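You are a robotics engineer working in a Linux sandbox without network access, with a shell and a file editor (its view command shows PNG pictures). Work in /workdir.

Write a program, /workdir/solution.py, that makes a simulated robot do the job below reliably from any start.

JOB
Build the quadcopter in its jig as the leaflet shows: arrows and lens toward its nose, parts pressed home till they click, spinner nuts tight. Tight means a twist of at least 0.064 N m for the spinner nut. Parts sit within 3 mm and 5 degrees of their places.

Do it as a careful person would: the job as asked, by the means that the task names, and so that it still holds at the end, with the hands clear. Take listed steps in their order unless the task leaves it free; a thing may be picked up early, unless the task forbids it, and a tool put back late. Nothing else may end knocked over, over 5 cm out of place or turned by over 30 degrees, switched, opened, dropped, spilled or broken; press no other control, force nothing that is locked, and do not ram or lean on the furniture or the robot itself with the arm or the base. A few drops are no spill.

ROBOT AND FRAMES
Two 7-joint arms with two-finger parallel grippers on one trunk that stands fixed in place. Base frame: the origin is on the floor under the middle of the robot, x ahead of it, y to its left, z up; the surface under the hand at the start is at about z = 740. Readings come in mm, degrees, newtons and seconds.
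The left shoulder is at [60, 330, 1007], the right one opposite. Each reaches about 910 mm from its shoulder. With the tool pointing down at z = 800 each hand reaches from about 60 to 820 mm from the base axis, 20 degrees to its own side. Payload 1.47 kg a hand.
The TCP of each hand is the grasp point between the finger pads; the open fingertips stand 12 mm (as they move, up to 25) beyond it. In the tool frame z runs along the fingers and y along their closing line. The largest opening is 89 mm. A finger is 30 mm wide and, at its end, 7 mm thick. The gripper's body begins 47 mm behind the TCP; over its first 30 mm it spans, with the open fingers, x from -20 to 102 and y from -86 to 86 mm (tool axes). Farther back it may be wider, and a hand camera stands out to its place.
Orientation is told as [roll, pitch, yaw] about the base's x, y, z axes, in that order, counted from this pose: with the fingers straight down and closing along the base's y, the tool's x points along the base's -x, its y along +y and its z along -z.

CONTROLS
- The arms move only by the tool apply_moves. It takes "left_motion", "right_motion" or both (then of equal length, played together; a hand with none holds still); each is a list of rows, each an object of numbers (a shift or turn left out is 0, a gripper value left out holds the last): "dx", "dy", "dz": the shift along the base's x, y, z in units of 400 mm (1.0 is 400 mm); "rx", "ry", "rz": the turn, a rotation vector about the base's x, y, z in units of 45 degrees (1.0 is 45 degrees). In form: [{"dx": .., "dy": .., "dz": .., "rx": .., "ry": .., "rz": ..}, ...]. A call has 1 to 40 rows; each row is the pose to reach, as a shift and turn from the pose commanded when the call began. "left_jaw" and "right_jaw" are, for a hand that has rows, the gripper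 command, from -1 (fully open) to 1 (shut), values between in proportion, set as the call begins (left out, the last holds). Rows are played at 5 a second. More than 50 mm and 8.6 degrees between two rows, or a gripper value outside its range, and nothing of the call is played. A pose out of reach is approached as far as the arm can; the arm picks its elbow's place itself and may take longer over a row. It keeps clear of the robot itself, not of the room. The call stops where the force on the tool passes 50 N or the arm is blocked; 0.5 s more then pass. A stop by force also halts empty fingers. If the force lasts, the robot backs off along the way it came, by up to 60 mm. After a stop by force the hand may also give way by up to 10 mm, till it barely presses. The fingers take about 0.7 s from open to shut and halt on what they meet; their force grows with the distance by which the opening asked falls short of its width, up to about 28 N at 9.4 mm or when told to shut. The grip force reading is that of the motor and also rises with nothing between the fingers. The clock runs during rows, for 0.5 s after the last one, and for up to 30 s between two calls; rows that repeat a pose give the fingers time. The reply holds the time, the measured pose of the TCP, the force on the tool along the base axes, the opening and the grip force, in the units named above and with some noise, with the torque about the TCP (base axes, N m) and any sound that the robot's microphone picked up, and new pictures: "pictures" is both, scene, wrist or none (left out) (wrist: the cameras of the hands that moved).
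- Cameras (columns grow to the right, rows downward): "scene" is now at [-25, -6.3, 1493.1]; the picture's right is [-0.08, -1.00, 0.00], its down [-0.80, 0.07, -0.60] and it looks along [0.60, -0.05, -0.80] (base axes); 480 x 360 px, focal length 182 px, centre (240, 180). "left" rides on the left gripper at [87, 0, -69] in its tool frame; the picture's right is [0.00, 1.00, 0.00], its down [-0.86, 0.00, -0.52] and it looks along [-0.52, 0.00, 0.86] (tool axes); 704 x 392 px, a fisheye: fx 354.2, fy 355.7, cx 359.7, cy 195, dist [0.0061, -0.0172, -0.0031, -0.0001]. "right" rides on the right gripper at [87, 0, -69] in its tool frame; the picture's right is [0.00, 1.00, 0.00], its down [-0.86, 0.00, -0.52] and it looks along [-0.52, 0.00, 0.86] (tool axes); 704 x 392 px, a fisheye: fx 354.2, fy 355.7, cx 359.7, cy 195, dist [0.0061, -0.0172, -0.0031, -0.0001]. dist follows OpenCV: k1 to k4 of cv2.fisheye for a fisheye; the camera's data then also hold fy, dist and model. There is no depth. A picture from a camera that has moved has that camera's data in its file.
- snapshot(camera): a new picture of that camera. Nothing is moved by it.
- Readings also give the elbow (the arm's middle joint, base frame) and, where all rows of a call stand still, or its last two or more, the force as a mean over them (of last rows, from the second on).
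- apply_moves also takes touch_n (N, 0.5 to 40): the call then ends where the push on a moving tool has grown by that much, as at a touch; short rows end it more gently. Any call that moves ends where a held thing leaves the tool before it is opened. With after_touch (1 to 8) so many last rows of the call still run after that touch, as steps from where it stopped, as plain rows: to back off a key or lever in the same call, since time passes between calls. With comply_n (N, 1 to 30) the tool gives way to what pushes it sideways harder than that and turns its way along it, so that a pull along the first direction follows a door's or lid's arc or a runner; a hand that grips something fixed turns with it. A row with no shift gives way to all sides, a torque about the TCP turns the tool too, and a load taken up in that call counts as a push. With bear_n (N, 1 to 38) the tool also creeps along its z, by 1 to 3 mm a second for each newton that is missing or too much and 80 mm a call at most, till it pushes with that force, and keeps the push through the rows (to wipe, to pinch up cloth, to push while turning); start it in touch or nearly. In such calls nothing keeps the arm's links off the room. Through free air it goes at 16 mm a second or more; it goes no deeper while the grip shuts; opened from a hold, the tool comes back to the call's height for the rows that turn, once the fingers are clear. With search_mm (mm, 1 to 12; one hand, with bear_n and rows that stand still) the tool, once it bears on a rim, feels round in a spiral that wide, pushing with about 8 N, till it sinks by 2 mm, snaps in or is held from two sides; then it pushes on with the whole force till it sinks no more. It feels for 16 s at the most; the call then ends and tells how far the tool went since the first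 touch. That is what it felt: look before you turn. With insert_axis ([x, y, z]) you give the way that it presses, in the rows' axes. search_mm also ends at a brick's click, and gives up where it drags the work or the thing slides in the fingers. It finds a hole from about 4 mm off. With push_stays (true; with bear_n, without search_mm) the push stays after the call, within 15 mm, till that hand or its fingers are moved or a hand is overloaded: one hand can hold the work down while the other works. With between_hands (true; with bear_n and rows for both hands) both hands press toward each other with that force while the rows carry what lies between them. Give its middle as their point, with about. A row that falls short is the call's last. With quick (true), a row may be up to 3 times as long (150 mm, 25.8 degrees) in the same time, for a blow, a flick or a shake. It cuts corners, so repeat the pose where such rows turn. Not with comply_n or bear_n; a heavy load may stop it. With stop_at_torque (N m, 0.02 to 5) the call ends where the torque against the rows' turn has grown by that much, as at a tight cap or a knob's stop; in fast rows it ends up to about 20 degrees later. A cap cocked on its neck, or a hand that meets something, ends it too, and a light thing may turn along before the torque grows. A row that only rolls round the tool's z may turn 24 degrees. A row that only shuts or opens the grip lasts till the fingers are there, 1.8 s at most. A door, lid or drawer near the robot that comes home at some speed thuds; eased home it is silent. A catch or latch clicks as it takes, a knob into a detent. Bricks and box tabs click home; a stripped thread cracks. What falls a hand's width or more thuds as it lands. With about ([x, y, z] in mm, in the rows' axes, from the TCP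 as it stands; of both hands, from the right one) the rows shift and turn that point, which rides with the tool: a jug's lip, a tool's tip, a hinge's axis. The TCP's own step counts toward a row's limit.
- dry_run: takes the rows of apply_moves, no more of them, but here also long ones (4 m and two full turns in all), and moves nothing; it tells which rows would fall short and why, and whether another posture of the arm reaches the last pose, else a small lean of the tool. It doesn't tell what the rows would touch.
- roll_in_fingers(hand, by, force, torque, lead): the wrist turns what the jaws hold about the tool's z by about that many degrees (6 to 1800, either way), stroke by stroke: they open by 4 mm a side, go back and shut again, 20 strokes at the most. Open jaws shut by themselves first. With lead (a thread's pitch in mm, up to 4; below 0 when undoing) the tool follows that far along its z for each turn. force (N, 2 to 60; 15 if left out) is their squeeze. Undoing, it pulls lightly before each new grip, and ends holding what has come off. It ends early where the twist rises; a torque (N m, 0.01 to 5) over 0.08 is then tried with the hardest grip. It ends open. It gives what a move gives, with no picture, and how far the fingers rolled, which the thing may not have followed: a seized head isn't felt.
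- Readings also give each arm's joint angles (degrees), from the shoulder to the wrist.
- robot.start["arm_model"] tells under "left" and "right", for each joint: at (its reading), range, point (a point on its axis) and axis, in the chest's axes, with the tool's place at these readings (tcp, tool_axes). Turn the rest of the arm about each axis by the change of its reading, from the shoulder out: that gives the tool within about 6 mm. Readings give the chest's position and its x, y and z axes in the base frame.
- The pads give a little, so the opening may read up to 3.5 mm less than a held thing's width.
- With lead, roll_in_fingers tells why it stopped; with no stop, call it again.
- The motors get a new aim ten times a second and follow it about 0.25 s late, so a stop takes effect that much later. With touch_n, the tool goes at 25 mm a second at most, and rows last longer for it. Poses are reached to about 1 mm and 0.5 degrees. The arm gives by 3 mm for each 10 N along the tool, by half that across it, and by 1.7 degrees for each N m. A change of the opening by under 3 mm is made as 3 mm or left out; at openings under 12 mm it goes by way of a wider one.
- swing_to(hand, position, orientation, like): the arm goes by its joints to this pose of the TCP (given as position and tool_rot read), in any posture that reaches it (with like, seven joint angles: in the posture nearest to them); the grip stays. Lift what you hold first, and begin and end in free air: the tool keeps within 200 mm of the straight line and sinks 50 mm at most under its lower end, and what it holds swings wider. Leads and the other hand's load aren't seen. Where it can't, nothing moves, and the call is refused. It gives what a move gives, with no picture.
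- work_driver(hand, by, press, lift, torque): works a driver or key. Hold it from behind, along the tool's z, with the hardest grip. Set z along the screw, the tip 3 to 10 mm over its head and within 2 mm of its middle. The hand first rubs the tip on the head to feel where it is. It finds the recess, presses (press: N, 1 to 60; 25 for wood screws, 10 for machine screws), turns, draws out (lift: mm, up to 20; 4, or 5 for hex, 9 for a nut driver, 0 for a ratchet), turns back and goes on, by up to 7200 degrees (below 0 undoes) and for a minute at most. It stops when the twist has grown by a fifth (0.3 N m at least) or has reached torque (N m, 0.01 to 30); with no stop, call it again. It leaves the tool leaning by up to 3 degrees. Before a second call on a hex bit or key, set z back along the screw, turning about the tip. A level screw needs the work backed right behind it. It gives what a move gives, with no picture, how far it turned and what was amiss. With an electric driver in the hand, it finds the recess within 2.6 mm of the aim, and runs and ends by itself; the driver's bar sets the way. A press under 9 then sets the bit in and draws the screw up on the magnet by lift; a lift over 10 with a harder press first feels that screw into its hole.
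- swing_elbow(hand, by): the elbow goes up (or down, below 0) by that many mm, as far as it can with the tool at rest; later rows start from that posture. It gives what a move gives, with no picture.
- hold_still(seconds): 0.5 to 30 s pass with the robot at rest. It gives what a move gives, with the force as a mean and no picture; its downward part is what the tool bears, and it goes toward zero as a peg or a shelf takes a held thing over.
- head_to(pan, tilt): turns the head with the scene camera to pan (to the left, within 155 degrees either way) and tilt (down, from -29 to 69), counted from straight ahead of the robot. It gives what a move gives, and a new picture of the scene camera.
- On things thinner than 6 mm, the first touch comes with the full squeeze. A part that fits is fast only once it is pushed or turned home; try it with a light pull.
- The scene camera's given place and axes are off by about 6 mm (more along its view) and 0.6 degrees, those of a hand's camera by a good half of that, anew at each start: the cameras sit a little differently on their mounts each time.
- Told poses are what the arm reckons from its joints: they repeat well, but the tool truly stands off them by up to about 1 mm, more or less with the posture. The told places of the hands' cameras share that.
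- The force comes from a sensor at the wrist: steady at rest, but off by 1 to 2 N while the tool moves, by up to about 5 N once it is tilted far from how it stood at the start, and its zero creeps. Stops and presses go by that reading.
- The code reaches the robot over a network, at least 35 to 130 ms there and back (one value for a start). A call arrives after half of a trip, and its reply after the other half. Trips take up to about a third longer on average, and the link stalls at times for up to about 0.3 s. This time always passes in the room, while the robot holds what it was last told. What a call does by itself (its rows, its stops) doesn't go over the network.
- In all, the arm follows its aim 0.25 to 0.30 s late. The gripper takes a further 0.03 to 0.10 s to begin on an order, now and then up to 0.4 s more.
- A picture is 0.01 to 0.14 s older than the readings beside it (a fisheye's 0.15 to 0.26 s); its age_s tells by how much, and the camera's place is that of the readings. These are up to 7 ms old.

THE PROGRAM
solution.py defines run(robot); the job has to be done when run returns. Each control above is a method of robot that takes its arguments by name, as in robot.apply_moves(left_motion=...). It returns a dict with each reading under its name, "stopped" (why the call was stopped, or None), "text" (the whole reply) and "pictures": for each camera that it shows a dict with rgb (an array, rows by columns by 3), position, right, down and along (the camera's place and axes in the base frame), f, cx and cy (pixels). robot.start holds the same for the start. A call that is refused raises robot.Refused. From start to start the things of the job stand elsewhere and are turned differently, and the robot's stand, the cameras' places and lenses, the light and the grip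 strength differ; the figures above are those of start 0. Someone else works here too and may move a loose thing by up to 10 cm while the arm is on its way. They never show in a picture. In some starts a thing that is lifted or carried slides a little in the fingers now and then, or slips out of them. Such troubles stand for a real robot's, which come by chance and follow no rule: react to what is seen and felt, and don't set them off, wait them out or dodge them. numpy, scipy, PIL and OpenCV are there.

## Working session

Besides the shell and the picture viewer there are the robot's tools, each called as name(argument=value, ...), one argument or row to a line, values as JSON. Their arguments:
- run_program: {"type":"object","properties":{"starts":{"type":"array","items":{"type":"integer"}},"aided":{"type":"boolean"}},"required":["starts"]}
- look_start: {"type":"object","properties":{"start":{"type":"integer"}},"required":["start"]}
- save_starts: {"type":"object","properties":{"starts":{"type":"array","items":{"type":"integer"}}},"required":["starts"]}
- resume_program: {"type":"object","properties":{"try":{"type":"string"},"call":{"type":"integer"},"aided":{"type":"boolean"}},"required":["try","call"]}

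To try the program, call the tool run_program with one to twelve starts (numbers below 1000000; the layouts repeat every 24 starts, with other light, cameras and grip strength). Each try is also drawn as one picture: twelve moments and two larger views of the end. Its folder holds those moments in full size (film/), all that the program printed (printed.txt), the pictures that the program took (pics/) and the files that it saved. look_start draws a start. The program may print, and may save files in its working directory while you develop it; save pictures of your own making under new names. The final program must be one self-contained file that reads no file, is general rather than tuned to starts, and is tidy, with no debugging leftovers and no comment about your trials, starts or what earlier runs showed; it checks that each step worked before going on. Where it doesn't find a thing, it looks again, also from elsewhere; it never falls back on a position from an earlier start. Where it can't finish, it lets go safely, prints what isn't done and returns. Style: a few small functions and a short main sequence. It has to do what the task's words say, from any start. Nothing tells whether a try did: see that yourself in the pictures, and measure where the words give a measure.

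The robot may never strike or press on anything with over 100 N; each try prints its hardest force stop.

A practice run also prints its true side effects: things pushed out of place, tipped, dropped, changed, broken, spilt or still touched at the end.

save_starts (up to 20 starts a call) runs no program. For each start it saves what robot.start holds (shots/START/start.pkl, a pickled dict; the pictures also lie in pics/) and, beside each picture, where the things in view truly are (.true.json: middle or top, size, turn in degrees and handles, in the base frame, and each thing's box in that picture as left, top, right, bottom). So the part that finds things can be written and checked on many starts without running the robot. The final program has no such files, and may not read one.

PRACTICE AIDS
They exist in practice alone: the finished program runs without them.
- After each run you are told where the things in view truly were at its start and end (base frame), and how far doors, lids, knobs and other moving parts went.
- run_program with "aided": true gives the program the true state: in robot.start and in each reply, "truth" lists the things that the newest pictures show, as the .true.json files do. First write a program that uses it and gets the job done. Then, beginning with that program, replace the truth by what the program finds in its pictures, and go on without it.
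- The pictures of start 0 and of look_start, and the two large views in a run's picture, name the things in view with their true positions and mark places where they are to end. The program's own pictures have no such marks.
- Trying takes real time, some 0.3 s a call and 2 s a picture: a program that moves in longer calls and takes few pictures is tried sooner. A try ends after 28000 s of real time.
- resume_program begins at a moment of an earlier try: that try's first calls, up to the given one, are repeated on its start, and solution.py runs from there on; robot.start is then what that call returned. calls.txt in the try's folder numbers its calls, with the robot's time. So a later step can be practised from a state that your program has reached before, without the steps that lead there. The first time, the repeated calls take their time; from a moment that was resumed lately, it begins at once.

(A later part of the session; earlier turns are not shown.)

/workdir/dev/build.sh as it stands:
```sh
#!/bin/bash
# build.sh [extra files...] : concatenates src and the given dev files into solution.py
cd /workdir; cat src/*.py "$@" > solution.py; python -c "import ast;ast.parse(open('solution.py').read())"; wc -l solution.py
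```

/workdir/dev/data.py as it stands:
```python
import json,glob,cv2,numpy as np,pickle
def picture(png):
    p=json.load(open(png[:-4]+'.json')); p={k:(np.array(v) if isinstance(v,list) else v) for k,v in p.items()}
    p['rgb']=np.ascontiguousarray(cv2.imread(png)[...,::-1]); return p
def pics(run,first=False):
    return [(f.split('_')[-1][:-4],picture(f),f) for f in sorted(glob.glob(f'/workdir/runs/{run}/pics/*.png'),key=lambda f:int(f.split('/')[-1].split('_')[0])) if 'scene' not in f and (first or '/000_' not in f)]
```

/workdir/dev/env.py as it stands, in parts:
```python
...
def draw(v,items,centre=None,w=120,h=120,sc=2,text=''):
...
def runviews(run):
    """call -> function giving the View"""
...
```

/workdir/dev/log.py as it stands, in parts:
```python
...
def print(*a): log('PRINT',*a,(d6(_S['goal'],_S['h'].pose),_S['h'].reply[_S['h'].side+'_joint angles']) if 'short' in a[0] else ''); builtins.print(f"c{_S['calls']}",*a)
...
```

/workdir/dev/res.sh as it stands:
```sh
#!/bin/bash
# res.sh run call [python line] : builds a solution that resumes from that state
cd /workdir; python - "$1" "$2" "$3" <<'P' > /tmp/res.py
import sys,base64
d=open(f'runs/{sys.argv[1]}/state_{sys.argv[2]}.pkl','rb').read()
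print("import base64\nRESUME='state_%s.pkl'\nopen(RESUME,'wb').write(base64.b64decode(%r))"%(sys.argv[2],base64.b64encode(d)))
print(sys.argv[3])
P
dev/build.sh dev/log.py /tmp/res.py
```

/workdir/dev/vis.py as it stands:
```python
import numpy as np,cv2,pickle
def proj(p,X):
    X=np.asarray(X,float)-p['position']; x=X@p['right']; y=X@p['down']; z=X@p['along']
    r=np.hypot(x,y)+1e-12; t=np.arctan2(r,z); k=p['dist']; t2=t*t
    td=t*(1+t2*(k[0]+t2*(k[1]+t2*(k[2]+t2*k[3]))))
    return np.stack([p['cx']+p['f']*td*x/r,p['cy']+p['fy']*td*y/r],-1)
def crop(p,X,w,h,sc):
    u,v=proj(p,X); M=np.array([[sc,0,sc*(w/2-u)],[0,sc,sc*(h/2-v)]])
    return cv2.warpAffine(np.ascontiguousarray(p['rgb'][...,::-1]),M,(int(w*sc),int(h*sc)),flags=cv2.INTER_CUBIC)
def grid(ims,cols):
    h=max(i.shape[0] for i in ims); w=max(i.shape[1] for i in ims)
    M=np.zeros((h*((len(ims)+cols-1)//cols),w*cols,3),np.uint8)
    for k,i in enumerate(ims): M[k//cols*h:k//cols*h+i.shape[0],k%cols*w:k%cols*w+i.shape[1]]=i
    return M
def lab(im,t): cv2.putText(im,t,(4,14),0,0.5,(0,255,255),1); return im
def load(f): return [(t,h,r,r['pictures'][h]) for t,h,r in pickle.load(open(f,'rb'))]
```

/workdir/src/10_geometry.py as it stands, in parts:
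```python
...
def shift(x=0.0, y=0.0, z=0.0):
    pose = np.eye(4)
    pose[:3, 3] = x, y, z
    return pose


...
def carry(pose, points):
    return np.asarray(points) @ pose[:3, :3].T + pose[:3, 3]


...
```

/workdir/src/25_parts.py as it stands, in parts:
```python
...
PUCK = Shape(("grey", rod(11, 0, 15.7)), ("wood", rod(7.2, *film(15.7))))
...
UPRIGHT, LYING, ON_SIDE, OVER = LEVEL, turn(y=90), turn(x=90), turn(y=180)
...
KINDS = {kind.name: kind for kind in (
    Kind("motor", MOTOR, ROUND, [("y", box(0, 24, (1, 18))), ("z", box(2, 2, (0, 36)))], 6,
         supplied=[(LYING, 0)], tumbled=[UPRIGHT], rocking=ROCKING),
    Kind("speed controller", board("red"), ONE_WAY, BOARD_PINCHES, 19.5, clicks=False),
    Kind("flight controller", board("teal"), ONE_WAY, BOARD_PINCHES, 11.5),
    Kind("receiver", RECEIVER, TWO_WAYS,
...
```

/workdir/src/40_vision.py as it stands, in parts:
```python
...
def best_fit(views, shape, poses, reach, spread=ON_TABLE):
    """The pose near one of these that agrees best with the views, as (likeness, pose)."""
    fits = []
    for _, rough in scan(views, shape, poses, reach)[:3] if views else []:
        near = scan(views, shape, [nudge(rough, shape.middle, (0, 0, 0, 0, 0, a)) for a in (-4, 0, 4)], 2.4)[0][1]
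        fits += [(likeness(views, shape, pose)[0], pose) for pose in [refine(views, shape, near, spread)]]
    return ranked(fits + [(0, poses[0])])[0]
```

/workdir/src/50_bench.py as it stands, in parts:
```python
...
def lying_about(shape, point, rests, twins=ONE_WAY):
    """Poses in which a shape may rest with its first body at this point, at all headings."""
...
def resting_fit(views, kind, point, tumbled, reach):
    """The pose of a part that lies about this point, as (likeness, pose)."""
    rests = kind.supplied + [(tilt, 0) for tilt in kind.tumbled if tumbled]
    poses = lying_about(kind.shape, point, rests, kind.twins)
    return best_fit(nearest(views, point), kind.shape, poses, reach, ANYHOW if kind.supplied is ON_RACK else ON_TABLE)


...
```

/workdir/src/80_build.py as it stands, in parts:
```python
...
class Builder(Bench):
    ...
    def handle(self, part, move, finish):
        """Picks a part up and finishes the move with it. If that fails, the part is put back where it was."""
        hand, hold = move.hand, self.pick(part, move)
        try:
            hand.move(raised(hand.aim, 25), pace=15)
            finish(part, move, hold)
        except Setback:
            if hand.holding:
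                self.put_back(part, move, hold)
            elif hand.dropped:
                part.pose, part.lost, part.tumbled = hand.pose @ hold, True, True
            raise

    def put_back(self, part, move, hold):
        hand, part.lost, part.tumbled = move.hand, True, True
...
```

resume_program(
  try="020_start1",
  call=319,
  aided=true,
)

```text
start 1: the program ran to its end; ended at 830 s after 146 calls; force stops 0; side effects: none; picture: runs/021_start1/film.png
truly, at the start (base frame, mm): green propeller middle [579.0, -243.0, 753.0], turned -102.0 degrees; pink propeller middle [686.0, -240.0, 750.0], turned -105.0 degrees; green propeller middle [632.0, -215.0, 750.0], turned -91.0 degrees; pink propeller middle [710.0, -235.0, 760.0], turned -85.0 degrees; speed controller middle [691.0, 248.0, 744.0], turned -160.0 degrees; brushless motor middle [452.0, -98.0, 752.0], turned 166.0 degrees; spinner nut middle [479.0, -322.0, 748.0], turned -116.0 degrees; brushless motor middle [768.0, -407.0, 752.0], turned -64.0 degrees; spinner nut middle [487.0, -185.0, 748.0], turned -100.0 degrees; brushless motor middle [766.0, -157.0, 752.0], turned -141.0 degrees; spinner nut middle [787.0, -335.0, 748.0], turned -20.0 degrees; brushless motor middle [705.0, -390.0, 752.0], turned 1.0 degrees; spinner nut middle [751.0, -283.0, 748.0], turned -80.0 degrees; flight controller middle [412.0, 143.0, 744.0], turned 38.0 degrees; nose camera middle [740.0, 131.0, 750.0], turned -131.0 degrees; radio receiver middle [593.0, 260.0, 749.0], turned -70.0 degrees
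truly, at the end (base frame, mm): green propeller middle [579.0, -243.0, 753.0], turned -102.0 degrees; pink propeller middle [686.0, -240.0, 750.0], turned -105.0 degrees; green propeller middle [632.0, -215.0, 750.0], turned -91.0 degrees; pink propeller middle [710.0, -235.0, 760.0], turned -85.0 degrees; speed controller middle [664.0, -30.0, 775.0], turned -90.0 degrees; brushless motor middle [599.0, -104.0, 786.0], turned -22.0 degrees; spinner nut middle [479.0, -322.0, 748.0], turned -116.0 degrees; brushless motor middle [599.0, 44.0, 786.0], turned -34.0 degrees; spinner nut middle [491.0, -186.0, 748.0], turned -10.0 degrees; brushless motor middle [731.0, -104.0, 786.0], turned -141.0 degrees; spinner nut middle [787.0, -335.0, 748.0], turned -20.0 degrees; brushless motor middle [731.0, 44.0, 786.0], turned -63.0 degrees; spinner nut middle [751.0, -283.0, 748.0], turned -80.0 degrees; flight controller middle [665.0, -30.0, 783.0], turned -90.0 degrees; nose camera middle [611.0, -30.0, 779.0], turned -90.0 degrees; top deck middle [676.0, -30.0, 799.0], turned -90.0 degrees
c462 Trying the puck again: it slipped out of the fingers.
c463 Trying the puck again: it slipped out of the fingers.
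c464 Trying the puck again: it slipped out of the fingers.
c465 Trying the puck again: it slipped out of the fingers.
c466 Trying the puck again: it slipped out of the fingers.
c467 Trying the puck again: it slipped out of the fingers.
persist
    raise Setback(f"the {part.kind.name} could not be fitted")
<run_path>.Setback: the puck could not be fitted
```

```bash
cd /workdir && dev/lg 021_start1 319 463 170 | grep -v "INSTALL\|feel False\|close True\|heard : snap\|frame" | head -64
```

```text
c321] move set_down receiver@[592.3 260 749 ] tilt0 left lean 5>5 w18 cost0.8 end [370 -20 740] tilt0 tip [-0.6 0 2 ]
c325] sight [0.1 -0.7 0 0 0 0.1] 0.88 receiver@[592.4 259.3 749 ] tilt0 truth[593 260 749] yaw-70.0 tilt0
c337] feel True [371.2 -20.3 767.2] F[-0.3 -0.4 0.9] w17.9
c337] withdraw; from aim [-225.2 -281.1 -29.9]
c340] sight [-0.1 -1 0 0 0 -0.5] 0.85 receiver@[369.9 -21 749 ] tilt0 truth[371 -20 749] yaw-90.0 tilt0
c340] move fit receiver@[369.9 -21 749 ] tilt0 right lean 5>5 w18 cost2.3 end [714.7 -29.9 768.2] tilt0 tip [-5.2 0 7.4]
c346] sight [0.3 0.5 0 0 0 0.1] 0.86 receiver@[370.3 -20.5 749 ] tilt0 truth[371 -20 749] yaw-90.0 tilt0
c359] in hand [-0.2 0.7 0 0 0.8 0.1] 0.76 [715.1 -29.4 793.9] truth[714 -30 794] yaw90.0 tilt0
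c361] feel True [717.9 -29.8 801.9] F[-1.4 -1 0.6] w17.9
c363] press (22,) {} True [717.3 -30.2 800.5] F[-0.7 -1.1 3 ] w17.9
c363] withdraw; from aim [-0.6 -0.1 -8.4]
c366] offset -0.1 0.81 [714.7 -29.9 777.2] truth[714 -30 777] yaw90.0 tilt0
c366] move fit camera@[739.2 130.7 750.4] tilt0 left lean 5>5 w19 cost1.2 end [614.7 -29.9 768.2] tilt0 tip [4.7 0 7.1]
c375] sight [-0.3 0.3 0 0 0 -0.3] 0.51 camera@[738.9 131 750.4] tilt0 truth[740 131 750] yaw-131.0 tilt0
c387] in hand [-1.1 0.9 0 0 -0.3 -0.1] 0.51 [609.7 -30.3 795.5] truth[611 -29 795] yaw-90.0 tilt0
c392] feel True [607.7 -29.4 801.5] F[-0.6 -0.6 1.4] w18.8
c394] press (22,) {} True [606.8 -29.4 800 ] F[0.2 -1 1.4] w18.8
c394] withdraw; from aim [-0.5 0.1 -8.4]
c397] offset 1.7 0.42 [610.6 -29.9 778.6] truth[611 -29 779] yaw-90.0 tilt0
c397] move fit deck@[615.2 140.1 755.6] tilt0 left lean 5>5 w50 cost0.7 end [676.7 -29.9 793.7] tilt0 tip [-0.6 0 -4.5]
c402] sight [0.3 -0.7 0 0 0 0 ] 0.82 deck@[615.4 139.4 755.6] tilt0 
c411] in hand [-1.1 0.9 0.9 0.1 2 0.1] 0.82 [675.8 -30.8 817.2] truth[677 -30 817] yaw-90.0 tilt2
c413] feel True [676 -29.9 813.8] F[-0.6 -0.8 1.1] w50.1
c415] press (22,) {} True [674.7 -29.3 812.3] F[1.7 -2 2.2] w50.1
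c415] withdraw; from aim [-1.7 0.5 -11.7]
c418] offset -0.7 0.81 [676.7 -29.9 799.1] truth[676 -29 799] yaw-90.0 tilt0
c418] move fit antenna@[733.2 -335.5 746.9] tilt86 right lean 26>60 w16 cost2.1 end [732.2 -29.9 798.6] tilt0 tip [0.1 0 44.2]
c425] sight [0.5 1.2 0 0 0 0.2] 0.79 antenna@[733.7 -334.4 746.9] tilt86 
c437] in hand [2.3 1.2 -0.2 -0.2 0.6 0.7] 0.76 [732.2 -28.7 844 ] 
c442] feel True [716.1 -16.8 858.2] F[-2.7 -0.3 0.9] w15.1
c444] press (22,) {} True [716 -16.5 856.2] F[-2.8 0 2.9] w15.7
c444] withdraw; from aim [0.4 0.2 -10.1]
c447] offset -0.5 0.62 [732.2 -29.9 827.6] 
c447] move fit puck@[596.6 -333.7 748 ] tilt0 right lean 0>0 w22 cost1.1 end [706.7 -29.9 798.7] tilt0 tip [8 0 5]
c453] sight [0.7 0.4 0 0 0 -4.9] 0.52 puck@[597.3 -333.3 748 ] tilt0 truth[597 -333 748] yaw173.0 tilt0
c462] STOP right stopped (right hand): the held thing left the tool; the commanded pose is now the measured one [666.9 -243.3 842.4] [-2.6 1.6 -0.3] 0.0
c462] PRINT Trying the puck again: it slipped out of the fingers 
c463] PRINT Trying the puck again: it slipped out of the fingers 
```

```bash
cd /workdir && python - <<'E'
p='src/80_build.py'; s=open(p).read()
s=s.replace('''            elif hand.dropped:
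                part.pose, part.lost, part.tumbled = hand.pose @ hold, True, True
            raise
''','''            elif hand.dropped:
                part.pose, part.lost, part.tumbled = hand.pose @ hold, True, True
            hand.load = None
            raise
''')
open(p,'w').write(s)
p='src/50_bench.py'; s=open(p).read()
s=s.replace("[(tilt, 0) for tilt in kind.tumbled if tumbled]","[(tilt, height) for tilt in [kind.supplied[0][0], *kind.tumbled] for height in (0, 6, 10) if tumbled]")
open(p,'w').write(s)
E
dev/res.sh 021_start1 445 "ATTEMPTS=6"
```

```text
1617 solution.py
```

resume_program(
  try="021_start1",
  call=445,
  aided=true,
)

```text
start 1: the program ran to its end; ended at 1387 s after 346 calls; force stops 0; side effects: none; picture: runs/022_start1/film.png
truly, at the start (base frame, mm): green propeller middle [579.0, -243.0, 753.0], turned -102.0 degrees; pink propeller middle [686.0, -240.0, 750.0], turned -105.0 degrees; green propeller middle [632.0, -215.0, 750.0], turned -91.0 degrees; pink propeller middle [710.0, -235.0, 760.0], turned -85.0 degrees; speed controller middle [691.0, 248.0, 744.0], turned -160.0 degrees; brushless motor middle [452.0, -98.0, 752.0], turned 166.0 degrees; spinner nut middle [479.0, -322.0, 748.0], turned -116.0 degrees; brushless motor middle [768.0, -407.0, 752.0], turned -64.0 degrees; spinner nut middle [487.0, -185.0, 748.0], turned -100.0 degrees; brushless motor middle [766.0, -157.0, 752.0], turned -141.0 degrees; spinner nut middle [787.0, -335.0, 748.0], turned -20.0 degrees; brushless motor middle [705.0, -390.0, 752.0], turned 1.0 degrees; spinner nut middle [751.0, -283.0, 748.0], turned -80.0 degrees; flight controller middle [412.0, 143.0, 744.0], turned 38.0 degrees; nose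 camera middle [740.0, 131.0, 750.0], turned -131.0 degrees; radio receiver middle [593.0, 260.0, 749.0], turned -70.0 degrees
truly, at the end (base frame, mm): green propeller middle [730.0, -103.0, 792.0], turned -138.0 degrees; pink propeller middle [730.0, 44.0, 792.0], turned -42.0 degrees; green propeller middle [598.0, 44.0, 792.0], turned -138.0 degrees; pink propeller middle [599.0, -104.0, 792.0], turned 139.0 degrees; speed controller middle [664.0, -30.0, 775.0], turned -90.0 degrees; brushless motor middle [599.0, -104.0, 786.0], turned -22.0 degrees; spinner nut middle [479.0, -322.0, 748.0], turned -116.0 degrees; brushless motor middle [599.0, 44.0, 786.0], turned -34.0 degrees; spinner nut middle [453.0, -180.0, 750.0], turned -33.0 degrees; brushless motor middle [731.0, -104.0, 786.0], turned -141.0 degrees; spinner nut middle [787.0, -335.0, 748.0], turned -20.0 degrees; brushless motor middle [731.0, 44.0, 786.0], turned -63.0 degrees; spinner nut middle [751.0, -283.0, 748.0], turned -80.0 degrees; flight controller middle [665.0, -30.0, 783.0], turned -90.0 degrees; nose camera middle [611.0, -30.0, 779.0], turned -90.0 degrees; radio receiver middle [714.0, -30.0, 777.0], turned 90.0 degrees
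c565 Trying the green propeller again: it has shifted.
c609 Trying the green propeller again: it is not in the fingers as it was gripped.
c646 Trying the pink propeller again: the fingers did not get hold of it.
c661 Trying the pink propeller again: the fingers did not get hold of it.
c693 Trying the pink propeller again: it has shifted.
c768 Trying the nut again: it has shifted.
c791 Trying the nut again: it does not lie where it was expected.
c793 Trying the nut again: no way to grip it was found.
boolean index did not match indexed array along axis 0; size of axis is 244 but size of corresponding boolean axis is 4
```

```bash
cd /workdir && dev/lg 022_start1 447 800 170 | grep -v "INSTALL\|feel False\|close True\|heard : snap\|frame\|withdraw" | sed -n 6,90p; grep -A12 Traceback runs/022_start1/log.txt | tail -1; tail -12 runs/022_start1/log.txt | head -8
```

```text
c476] push home
c486] feel True [698.6 -32.7 840 ] F[-1.7 -1.2 1 ] w0.0
c488] press (32,) {} False [693.5 -35.3 838.6] F[-1.4 -1.3 2.3] w0.0
c491] offset 1.3 0.56 [706.7 -29.9 806.6] 
c491] move fit battery@[456.1 8.2 750.9] tilt0 right lean 0>0 w28 cost1.0 end [658.7 -29.9 798.7] tilt0 tip [0 0 6]
c494] sight [1.5 -0.3 0 0 0 -0.5] 0.94 battery@[457.7 8 750.9] tilt0 
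c506] in hand [0.7 0.1 0.1 0.1 -0.1 -0.2] 0.99 [659.5 -30 825.9] 
c513] press (22,) {} True [657.8 -30.1 829 ] F[-1.6 -2 2.4] w28.0
c516] offset -0.4 0.95 [658.7 -29.9 809.6] 
c516] move fit pink propeller@[710.1 -234.8 760.4] tilt1 right lean 1>0 w13 cost1.1 end [598.7 -103.9 788.2] tilt0 tip [0 0 1]
c519] sight [0.4 0 0.6 0.2 0.8 0 ] 0.82 pink propeller@[710.5 -234.8 761 ] tilt0 truth[710 -235 760] yaw-85.0 tilt0
c531] in hand [-0.1 0.2 0 0 -0.3 -0.1] 0.73 [598.5 -104.4 820.4] truth[598 -104 819] yaw138.0 tilt1
c536] feel True [599.1 -103.6 830.5] F[-1.4 -2.1 -0.2] w12.9
c537] STOP right stopped in row 8 (right hand): it sank and bears again, or is held from two sides; the commanded pose is now the measured one [597.9 -105.3 815.4] [-0.8 
c537] search: stopped in row 8 (right hand): it sank and bears again, or is held from two sides; the commanded pose is now the measured one ['the right tool went since th
c538] press (12,) {'search_mm': 4} False [598 -105.3 815.4] F[-0.9 -1.7 0.2] w12.9
c540] press (10,) {} False [597.8 -105.2 815.3] F[-1.1 -1.2 2.2] w12.9
c543] offset 0.2 0.72 [598.7 -103.9 792.2] truth[598 -104 792] yaw139.0 tilt0
c543] move set_down green propeller@[579.3 -243.4 753.1] tilt89 right lean 1>50 w8 cost3.2 end [409.1 -77.6 756.2] tilt40 tip [0 0 4]
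c546] sight [0.2 -0.1 -0.2 1.6 1.1 0 ] 0.76 green propeller@[579.5 -243.5 752.8] tilt90 truth[579 -243 753] yaw-102.0 tilt89
c558] sight [3.8 -6.9 9.1 -46.8 117.6 126.3] 0.76 green propeller@[411.5 -80.8 749 ] tilt90 truth[411 -85 747] yaw-162.0 tilt91
c558] move set_down green propeller@[411.5 -80.8 749 ] tilt90 left lean 3>50 w8 cost2.4 end [411.7 58 756.2] tilt40 tip [0 0 4]
c565] sight [-1.1 -4 -0.2 2.3 -0.1 -3.3] 0.72 green propeller@[410.6 -84.7 749 ] tilt88 truth[411 -85 747] yaw-162.0 tilt91
c565] PRINT Trying the green propeller again: it has shifted 
c565] move set_down green propeller@[410.6 -84.7 749 ] tilt88 left lean 4>50 w8 cost2.4 end [411.7 58 756.2] tilt40 tip [0 0 4]
c568] sight [-0.2 -0.2 -0.4 0.4 0.8 0.1] 0.72 green propeller@[410.4 -84.9 748.6] tilt87 truth[411 -85 747] yaw-162.0 tilt91
c580] sight [-9.7 11.2 0.1 0 -0.8 -4.1] 0.81 green propeller@[401.9 69.2 744.1] tilt1 truth[402 71 744] yaw-143.0 tilt0
c580] move fit green propeller@[401.9 69.2 744.1] tilt1 right lean 1>0 w13 cost1.3 end [730.7 -103.9 788.1] tilt0 tip [-8 0 1]
c587] sight [-0.7 0.9 -0.9 -0.4 0.7 0.9] 0.82 green propeller@[401.2 70.2 743.2] tilt0 truth[402 71 744] yaw-143.0 tilt0
c609] sight [0.1 0.2 -0.2 0.5 0.8 -9.1] 0.83 green propeller@[402.1 69.4 743.9] tilt0 truth[402 70 744] yaw-153.0 tilt0
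c609] PRINT Trying the green propeller again: it is not in the fingers as it was gripped 
c609] move fit green propeller@[402.1 69.4 743.9] tilt0 right lean 0>0 w13 cost1.2 end [730.7 -103.9 788.1] tilt0 tip [-8 0 1]
c612] sight [0 0 -0.2 0.4 0.4 0 ] 0.82 green propeller@[402 69.3 743.7] tilt1 truth[402 70 744] yaw-153.0 tilt0
c625] in hand [0 0.1 -0.1 -0.1 -0.1 0.2] 0.69 [731.4 -103.8 820 ] truth[731 -103 820] yaw-138.0 tilt1
c632] press (10,) {} False [724.4 -109.5 813.8] F[-1 -1.6 1.9] w12.9
c635] offset -0.6 0.80 [730.7 -103.9 792.1] truth[730 -104 792] yaw-139.0 tilt0
c635] move set_down pink propeller@[685.8 -239.8 751.2] tilt1 right lean 1>0 w13 cost1.9 end [410 -20 740.2] tilt0 tip [24 0 1]
c638] sight [0 -0.3 -0.4 -0.2 0.3 0.3] 0.74 pink propeller@[685.8 -240.1 750.8] tilt1 truth[686 -240 750] yaw-105.0 tilt180
c644] close False 13.0 [681.7 -263.4 777.4] F[-1.1 -2.1 5.2] w1.1
c646] PRINT Trying the pink propeller again: the fingers did not get hold of it 
c650] search True pink propeller@[681.5 -236.6 754 ] tilt4 0.79 truth[686 -240 750] yaw-105.0 tilt180
c650] move set_down pink propeller@[681.5 -236.6 754 ] tilt4 right lean 4>0 w13 cost1.9 end [410 -20 740.2] tilt0 tip [24 0 1]
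c653] sight [-0.4 -0.1 -2.3 -2.1 0.9 0.6] 0.81 pink propeller@[681.1 -236.6 751.8] tilt2 truth[686 -240 750] yaw-105.0 tilt180
c659] close False 13.0 [686.2 -212 778.6] F[-2.2 -1.7 5 ] w1.1
c661] PRINT Trying the pink propeller again: the fingers did not get hold of it 
c665] search True pink propeller@[675.5 -237.9 751.9] tilt85 0.68 truth[676 -237 753] yaw-95.0 tilt89
c665] move set_down pink propeller@[675.5 -237.9 751.9] tilt85 right lean 6>50 w4 cost3.2 end [410.9 -17.6 756.2] tilt40 tip [33 0 4]
c668] sight [0.4 0.2 1.4 2 2.5 -0.4] 0.67 pink propeller@[675.8 -237.7 753.1] tilt87 truth[676 -237 753] yaw-95.0 tilt89
c684] sight [9.9 -3.3 6.8 -7.2 -13 -162 ] 0.50 pink propeller@[421.1 -20.3 750.8] tilt10 truth[411 -25 747] yaw172.0 tilt89
c684] move fit pink propeller@[421.1 -20.3 750.8] tilt10 left lean 13>5 w13 cost2.3 end [730.7 44.1 788.2] tilt0 tip [4.8 0 1.6]
c693] sight [-5.9 0.2 4.9 100.6 -13 -2.8] 0.74 pink propeller@[414.4 -24.7 751.6] tilt91 truth[411 -25 747] yaw172.0 tilt89
c693] PRINT Trying the pink propeller again: it has shifted 
c693] move set_down pink propeller@[414.4 -24.7 751.6] tilt91 left lean 3>50 w8 cost2.2 end [411.7 62 756.2] tilt40 tip [0 0 4]
c696] sight [-2 -1.4 -0.2 -0.9 -0.3 -0.9] 0.71 pink propeller@[412.4 -26 751.5] tilt91 truth[411 -25 747] yaw172.0 tilt89
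c707] sight [-15.1 -8.6 0.3 -0.5 -0.2 -8.7] 0.73 pink propeller@[396.6 53.4 744.3] tilt1 truth[397 53 744] yaw131.0 tilt180
c707] move fit pink propeller@[396.6 53.4 744.3] tilt1 left lean 4>5 w13 cost2.2 end [730.7 44.1 788.2] tilt0 tip [4.8 0 1.6]
c710] sight [-0.8 -0.2 -0.5 0.4 0.3 -0.7] 0.82 pink propeller@[395.8 53.2 743.7] tilt0 truth[397 53 744] yaw131.0 tilt180
c723] in hand [0 -0.3 0 0 -0.1 -0.2] 0.66 [730.1 43.8 820.1] truth[730 44 820] yaw-42.0 tilt180
c725] feel True [725 47.3 830.4] F[-0.7 -0.3 0.2] w12.9
c726] STOP left stopped in row 8 (left hand): it sank and bears again, or is held from two sides; the commanded pose is now the measured one [724.6 48.5 814.3] [-1 -0.2 1
c726] search: stopped in row 8 (left hand): it sank and bears again, or is held from two sides; the commanded pose is now the measured one ['the left tool went since the 
c727] press (12,) {'search_mm': 4} False [724.7 48.4 814.3] F[-1 -0.6 0.7] w12.9
c729] press (10,) {} False [724.6 49 814.4] F[0.1 -0.5 1.2] w12.9
c732] offset 0.2 0.71 [730.7 44.1 792.2] truth[730 44 792] yaw-42.0 tilt180
c732] move fit green propeller@[632.1 -215.6 750.5] tilt2 right lean 2>0 w13 cost1.6 end [598.7 44.1 788.2] tilt0 tip [0 0 1]
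c739] sight [0 -0.6 -0.7 -0.1 1.7 0 ] 0.82 green propeller@[632.3 -216.2 749.8] tilt0 truth[632 -215 750] yaw-91.0 tilt0
c752] in hand [0.4 0.4 0 0 0.1 -0.1] 0.69 [599.3 44 820.6] truth[599 45 821] yaw-138.0 tilt1
c759] press (10,) {} False [598.3 42.9 814 ] F[-1.4 -0.5 1.8] w12.9
c762] offset 0.5 0.75 [598.7 44.1 792.2] truth[598 44 792] yaw-138.0 tilt0
c762] move set_down nut@[486.8 -185.2 747.8] tilt90 right lean 60>16 w16 cost3.9 end [451.4 -180 741.9] tilt14 tip [-6.9 0 2 ]
c768] sight [4.8 -2.4 0 0 0 -3.8] 0.50 nut@[491 -187.4 747.8] tilt90 truth[491 -186 748] yaw-10.0 tilt90
c768] PRINT Trying the nut again: it has shifted 
c768] move set_down nut@[491 -187.4 747.8] tilt90 right lean 60>16 w16 cost4.0 end [451.4 -180 741.9] tilt14 tip [-6.9 0 2 ]
c771] sight [0 0.2 0 0 0 0.8] 0.49 nut@[491.1 -187.2 747.8] tilt90 truth[491 -186 748] yaw-10.0 tilt90
c784] feel True [465.2 -179.8 769.6] F[-1.1 -0.9 -0.1] w15.1
c787] sight [8.9 -0.2 7.8 -0.3 -90 -0.3] 0.48 nut@[451 -180.1 747.8] tilt90 truth[453 -180 750] yaw-33.0 tilt0
c787] move set_down nut@[451 -180.1 747.8] tilt90 right lean 10>66 w16 cost6.2 end [449.8 -178.6 741.9] tilt14 tip [-3.9 0 16.5]
c791] PRINT Trying the nut again: it does not lie where it was expected 
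c793] search True nut@[323.3 -647.3 753.8] tilt90 0.49 truth[479 -322 748] yaw-116.0 tilt90
c793] PRINT Trying the nut again: no way to grip it was found 
c793] Traceback (most recent call last):
c793] END real 500 cpu 36 pics 46
    ~~~~~~~~~^^^^^^
    r=f(*a,**k)
  File "solution.py", line 1212, in search
    for score, pose in candidates(self.seen_apart(self.views, part), kind, part.tumbled)[:3]:
                       ~~~~~~~~~~^^^^^^^^^^^^^^^^^^^^^^^^^^^^^^^^^^^^^^^^^^^^^^^^^^^^^^^
  File "solution.py", line 917, in candidates
    spots = patches(views, body.colour, 12, np.clip(0.55 * body.radius, 6, 20))
  File "solution.py", line 840, in patches
    return points[peaks][np.argsort(-contrast[peaks])]
```

```bash
cd /workdir && dev/lg 022_start1 455 476 150 | grep -v "frame\|close"; cat > /tmp/a.py <<'E'
exec(open('/workdir/dev/env.py').read())
V=runviews('022_start1'); print([c for c in V if 590<c<610 or c<495]); ims=[]; k=KINDS['nut']
c=[c for c in V if 590<c<605][0]; v=V[c](); ims.append(draw(v,[],carry(v.hand.pose,[0,0,22]),w=330,h=220,sc=1.2,text=str(c)))
v=V[491](); ims.append(draw(v,[(PUCK,shift(706.7,-29.9,798.5))],(706.7,-29.9,806),w=132,h=88,sc=3,text='491'))
c=[c for c in V if c<=476][-1]; v=V[c](); ims.append(draw(v,[(PUCK,shift(706.7,-29.9,798.5))],(706.7,-29.9,806),w=132,h=88,sc=3,text=str(c)))
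for c,at in ((771,(491,-187,748)),(787,(453,-180,750)),(791,(453,-180,750))):
    v=V[c](); at=np.array(at,float); R=[best_fit([v],k.shape,lying_about(k.shape,at,[(t,0)],k.twins),6) for t in (UPRIGHT,LYING)]
    ims.append(draw(v,[(k.shape,R[c==771][1])],at,w=99,h=66,sc=4,text=' '.join(f'{s:.2f}' for s,_ in R)))
cv2.imwrite('v/a.png',grid(ims,3))
E
rm -f v/a.png; python /tmp/a.py
```

```text
c458] feel False [597.9 -326.2 770.5] F[-1.6 -1.8 -0.2] w32.5
c466] in hand [-0.6 -0.1 0 0 0.1 0 ] 0.30 [706.6 -29.5 823.2] 
c471] feel False [699.7 -29.3 829.8] F[-1.6 -1.9 2.5] w21.6
c473] press (22,) {} False [698.8 -30.3 830.1] F[-0.8 -1.8 2.5] w21.6
c473] withdraw; from aim [-0.8 -0.7 -6.6]
c476] offset -0.5 0.32 [706.7 -29.9 806.6] 
c476] push home
[453, 466, 476, 481, 491, 494, 599, 609]
```

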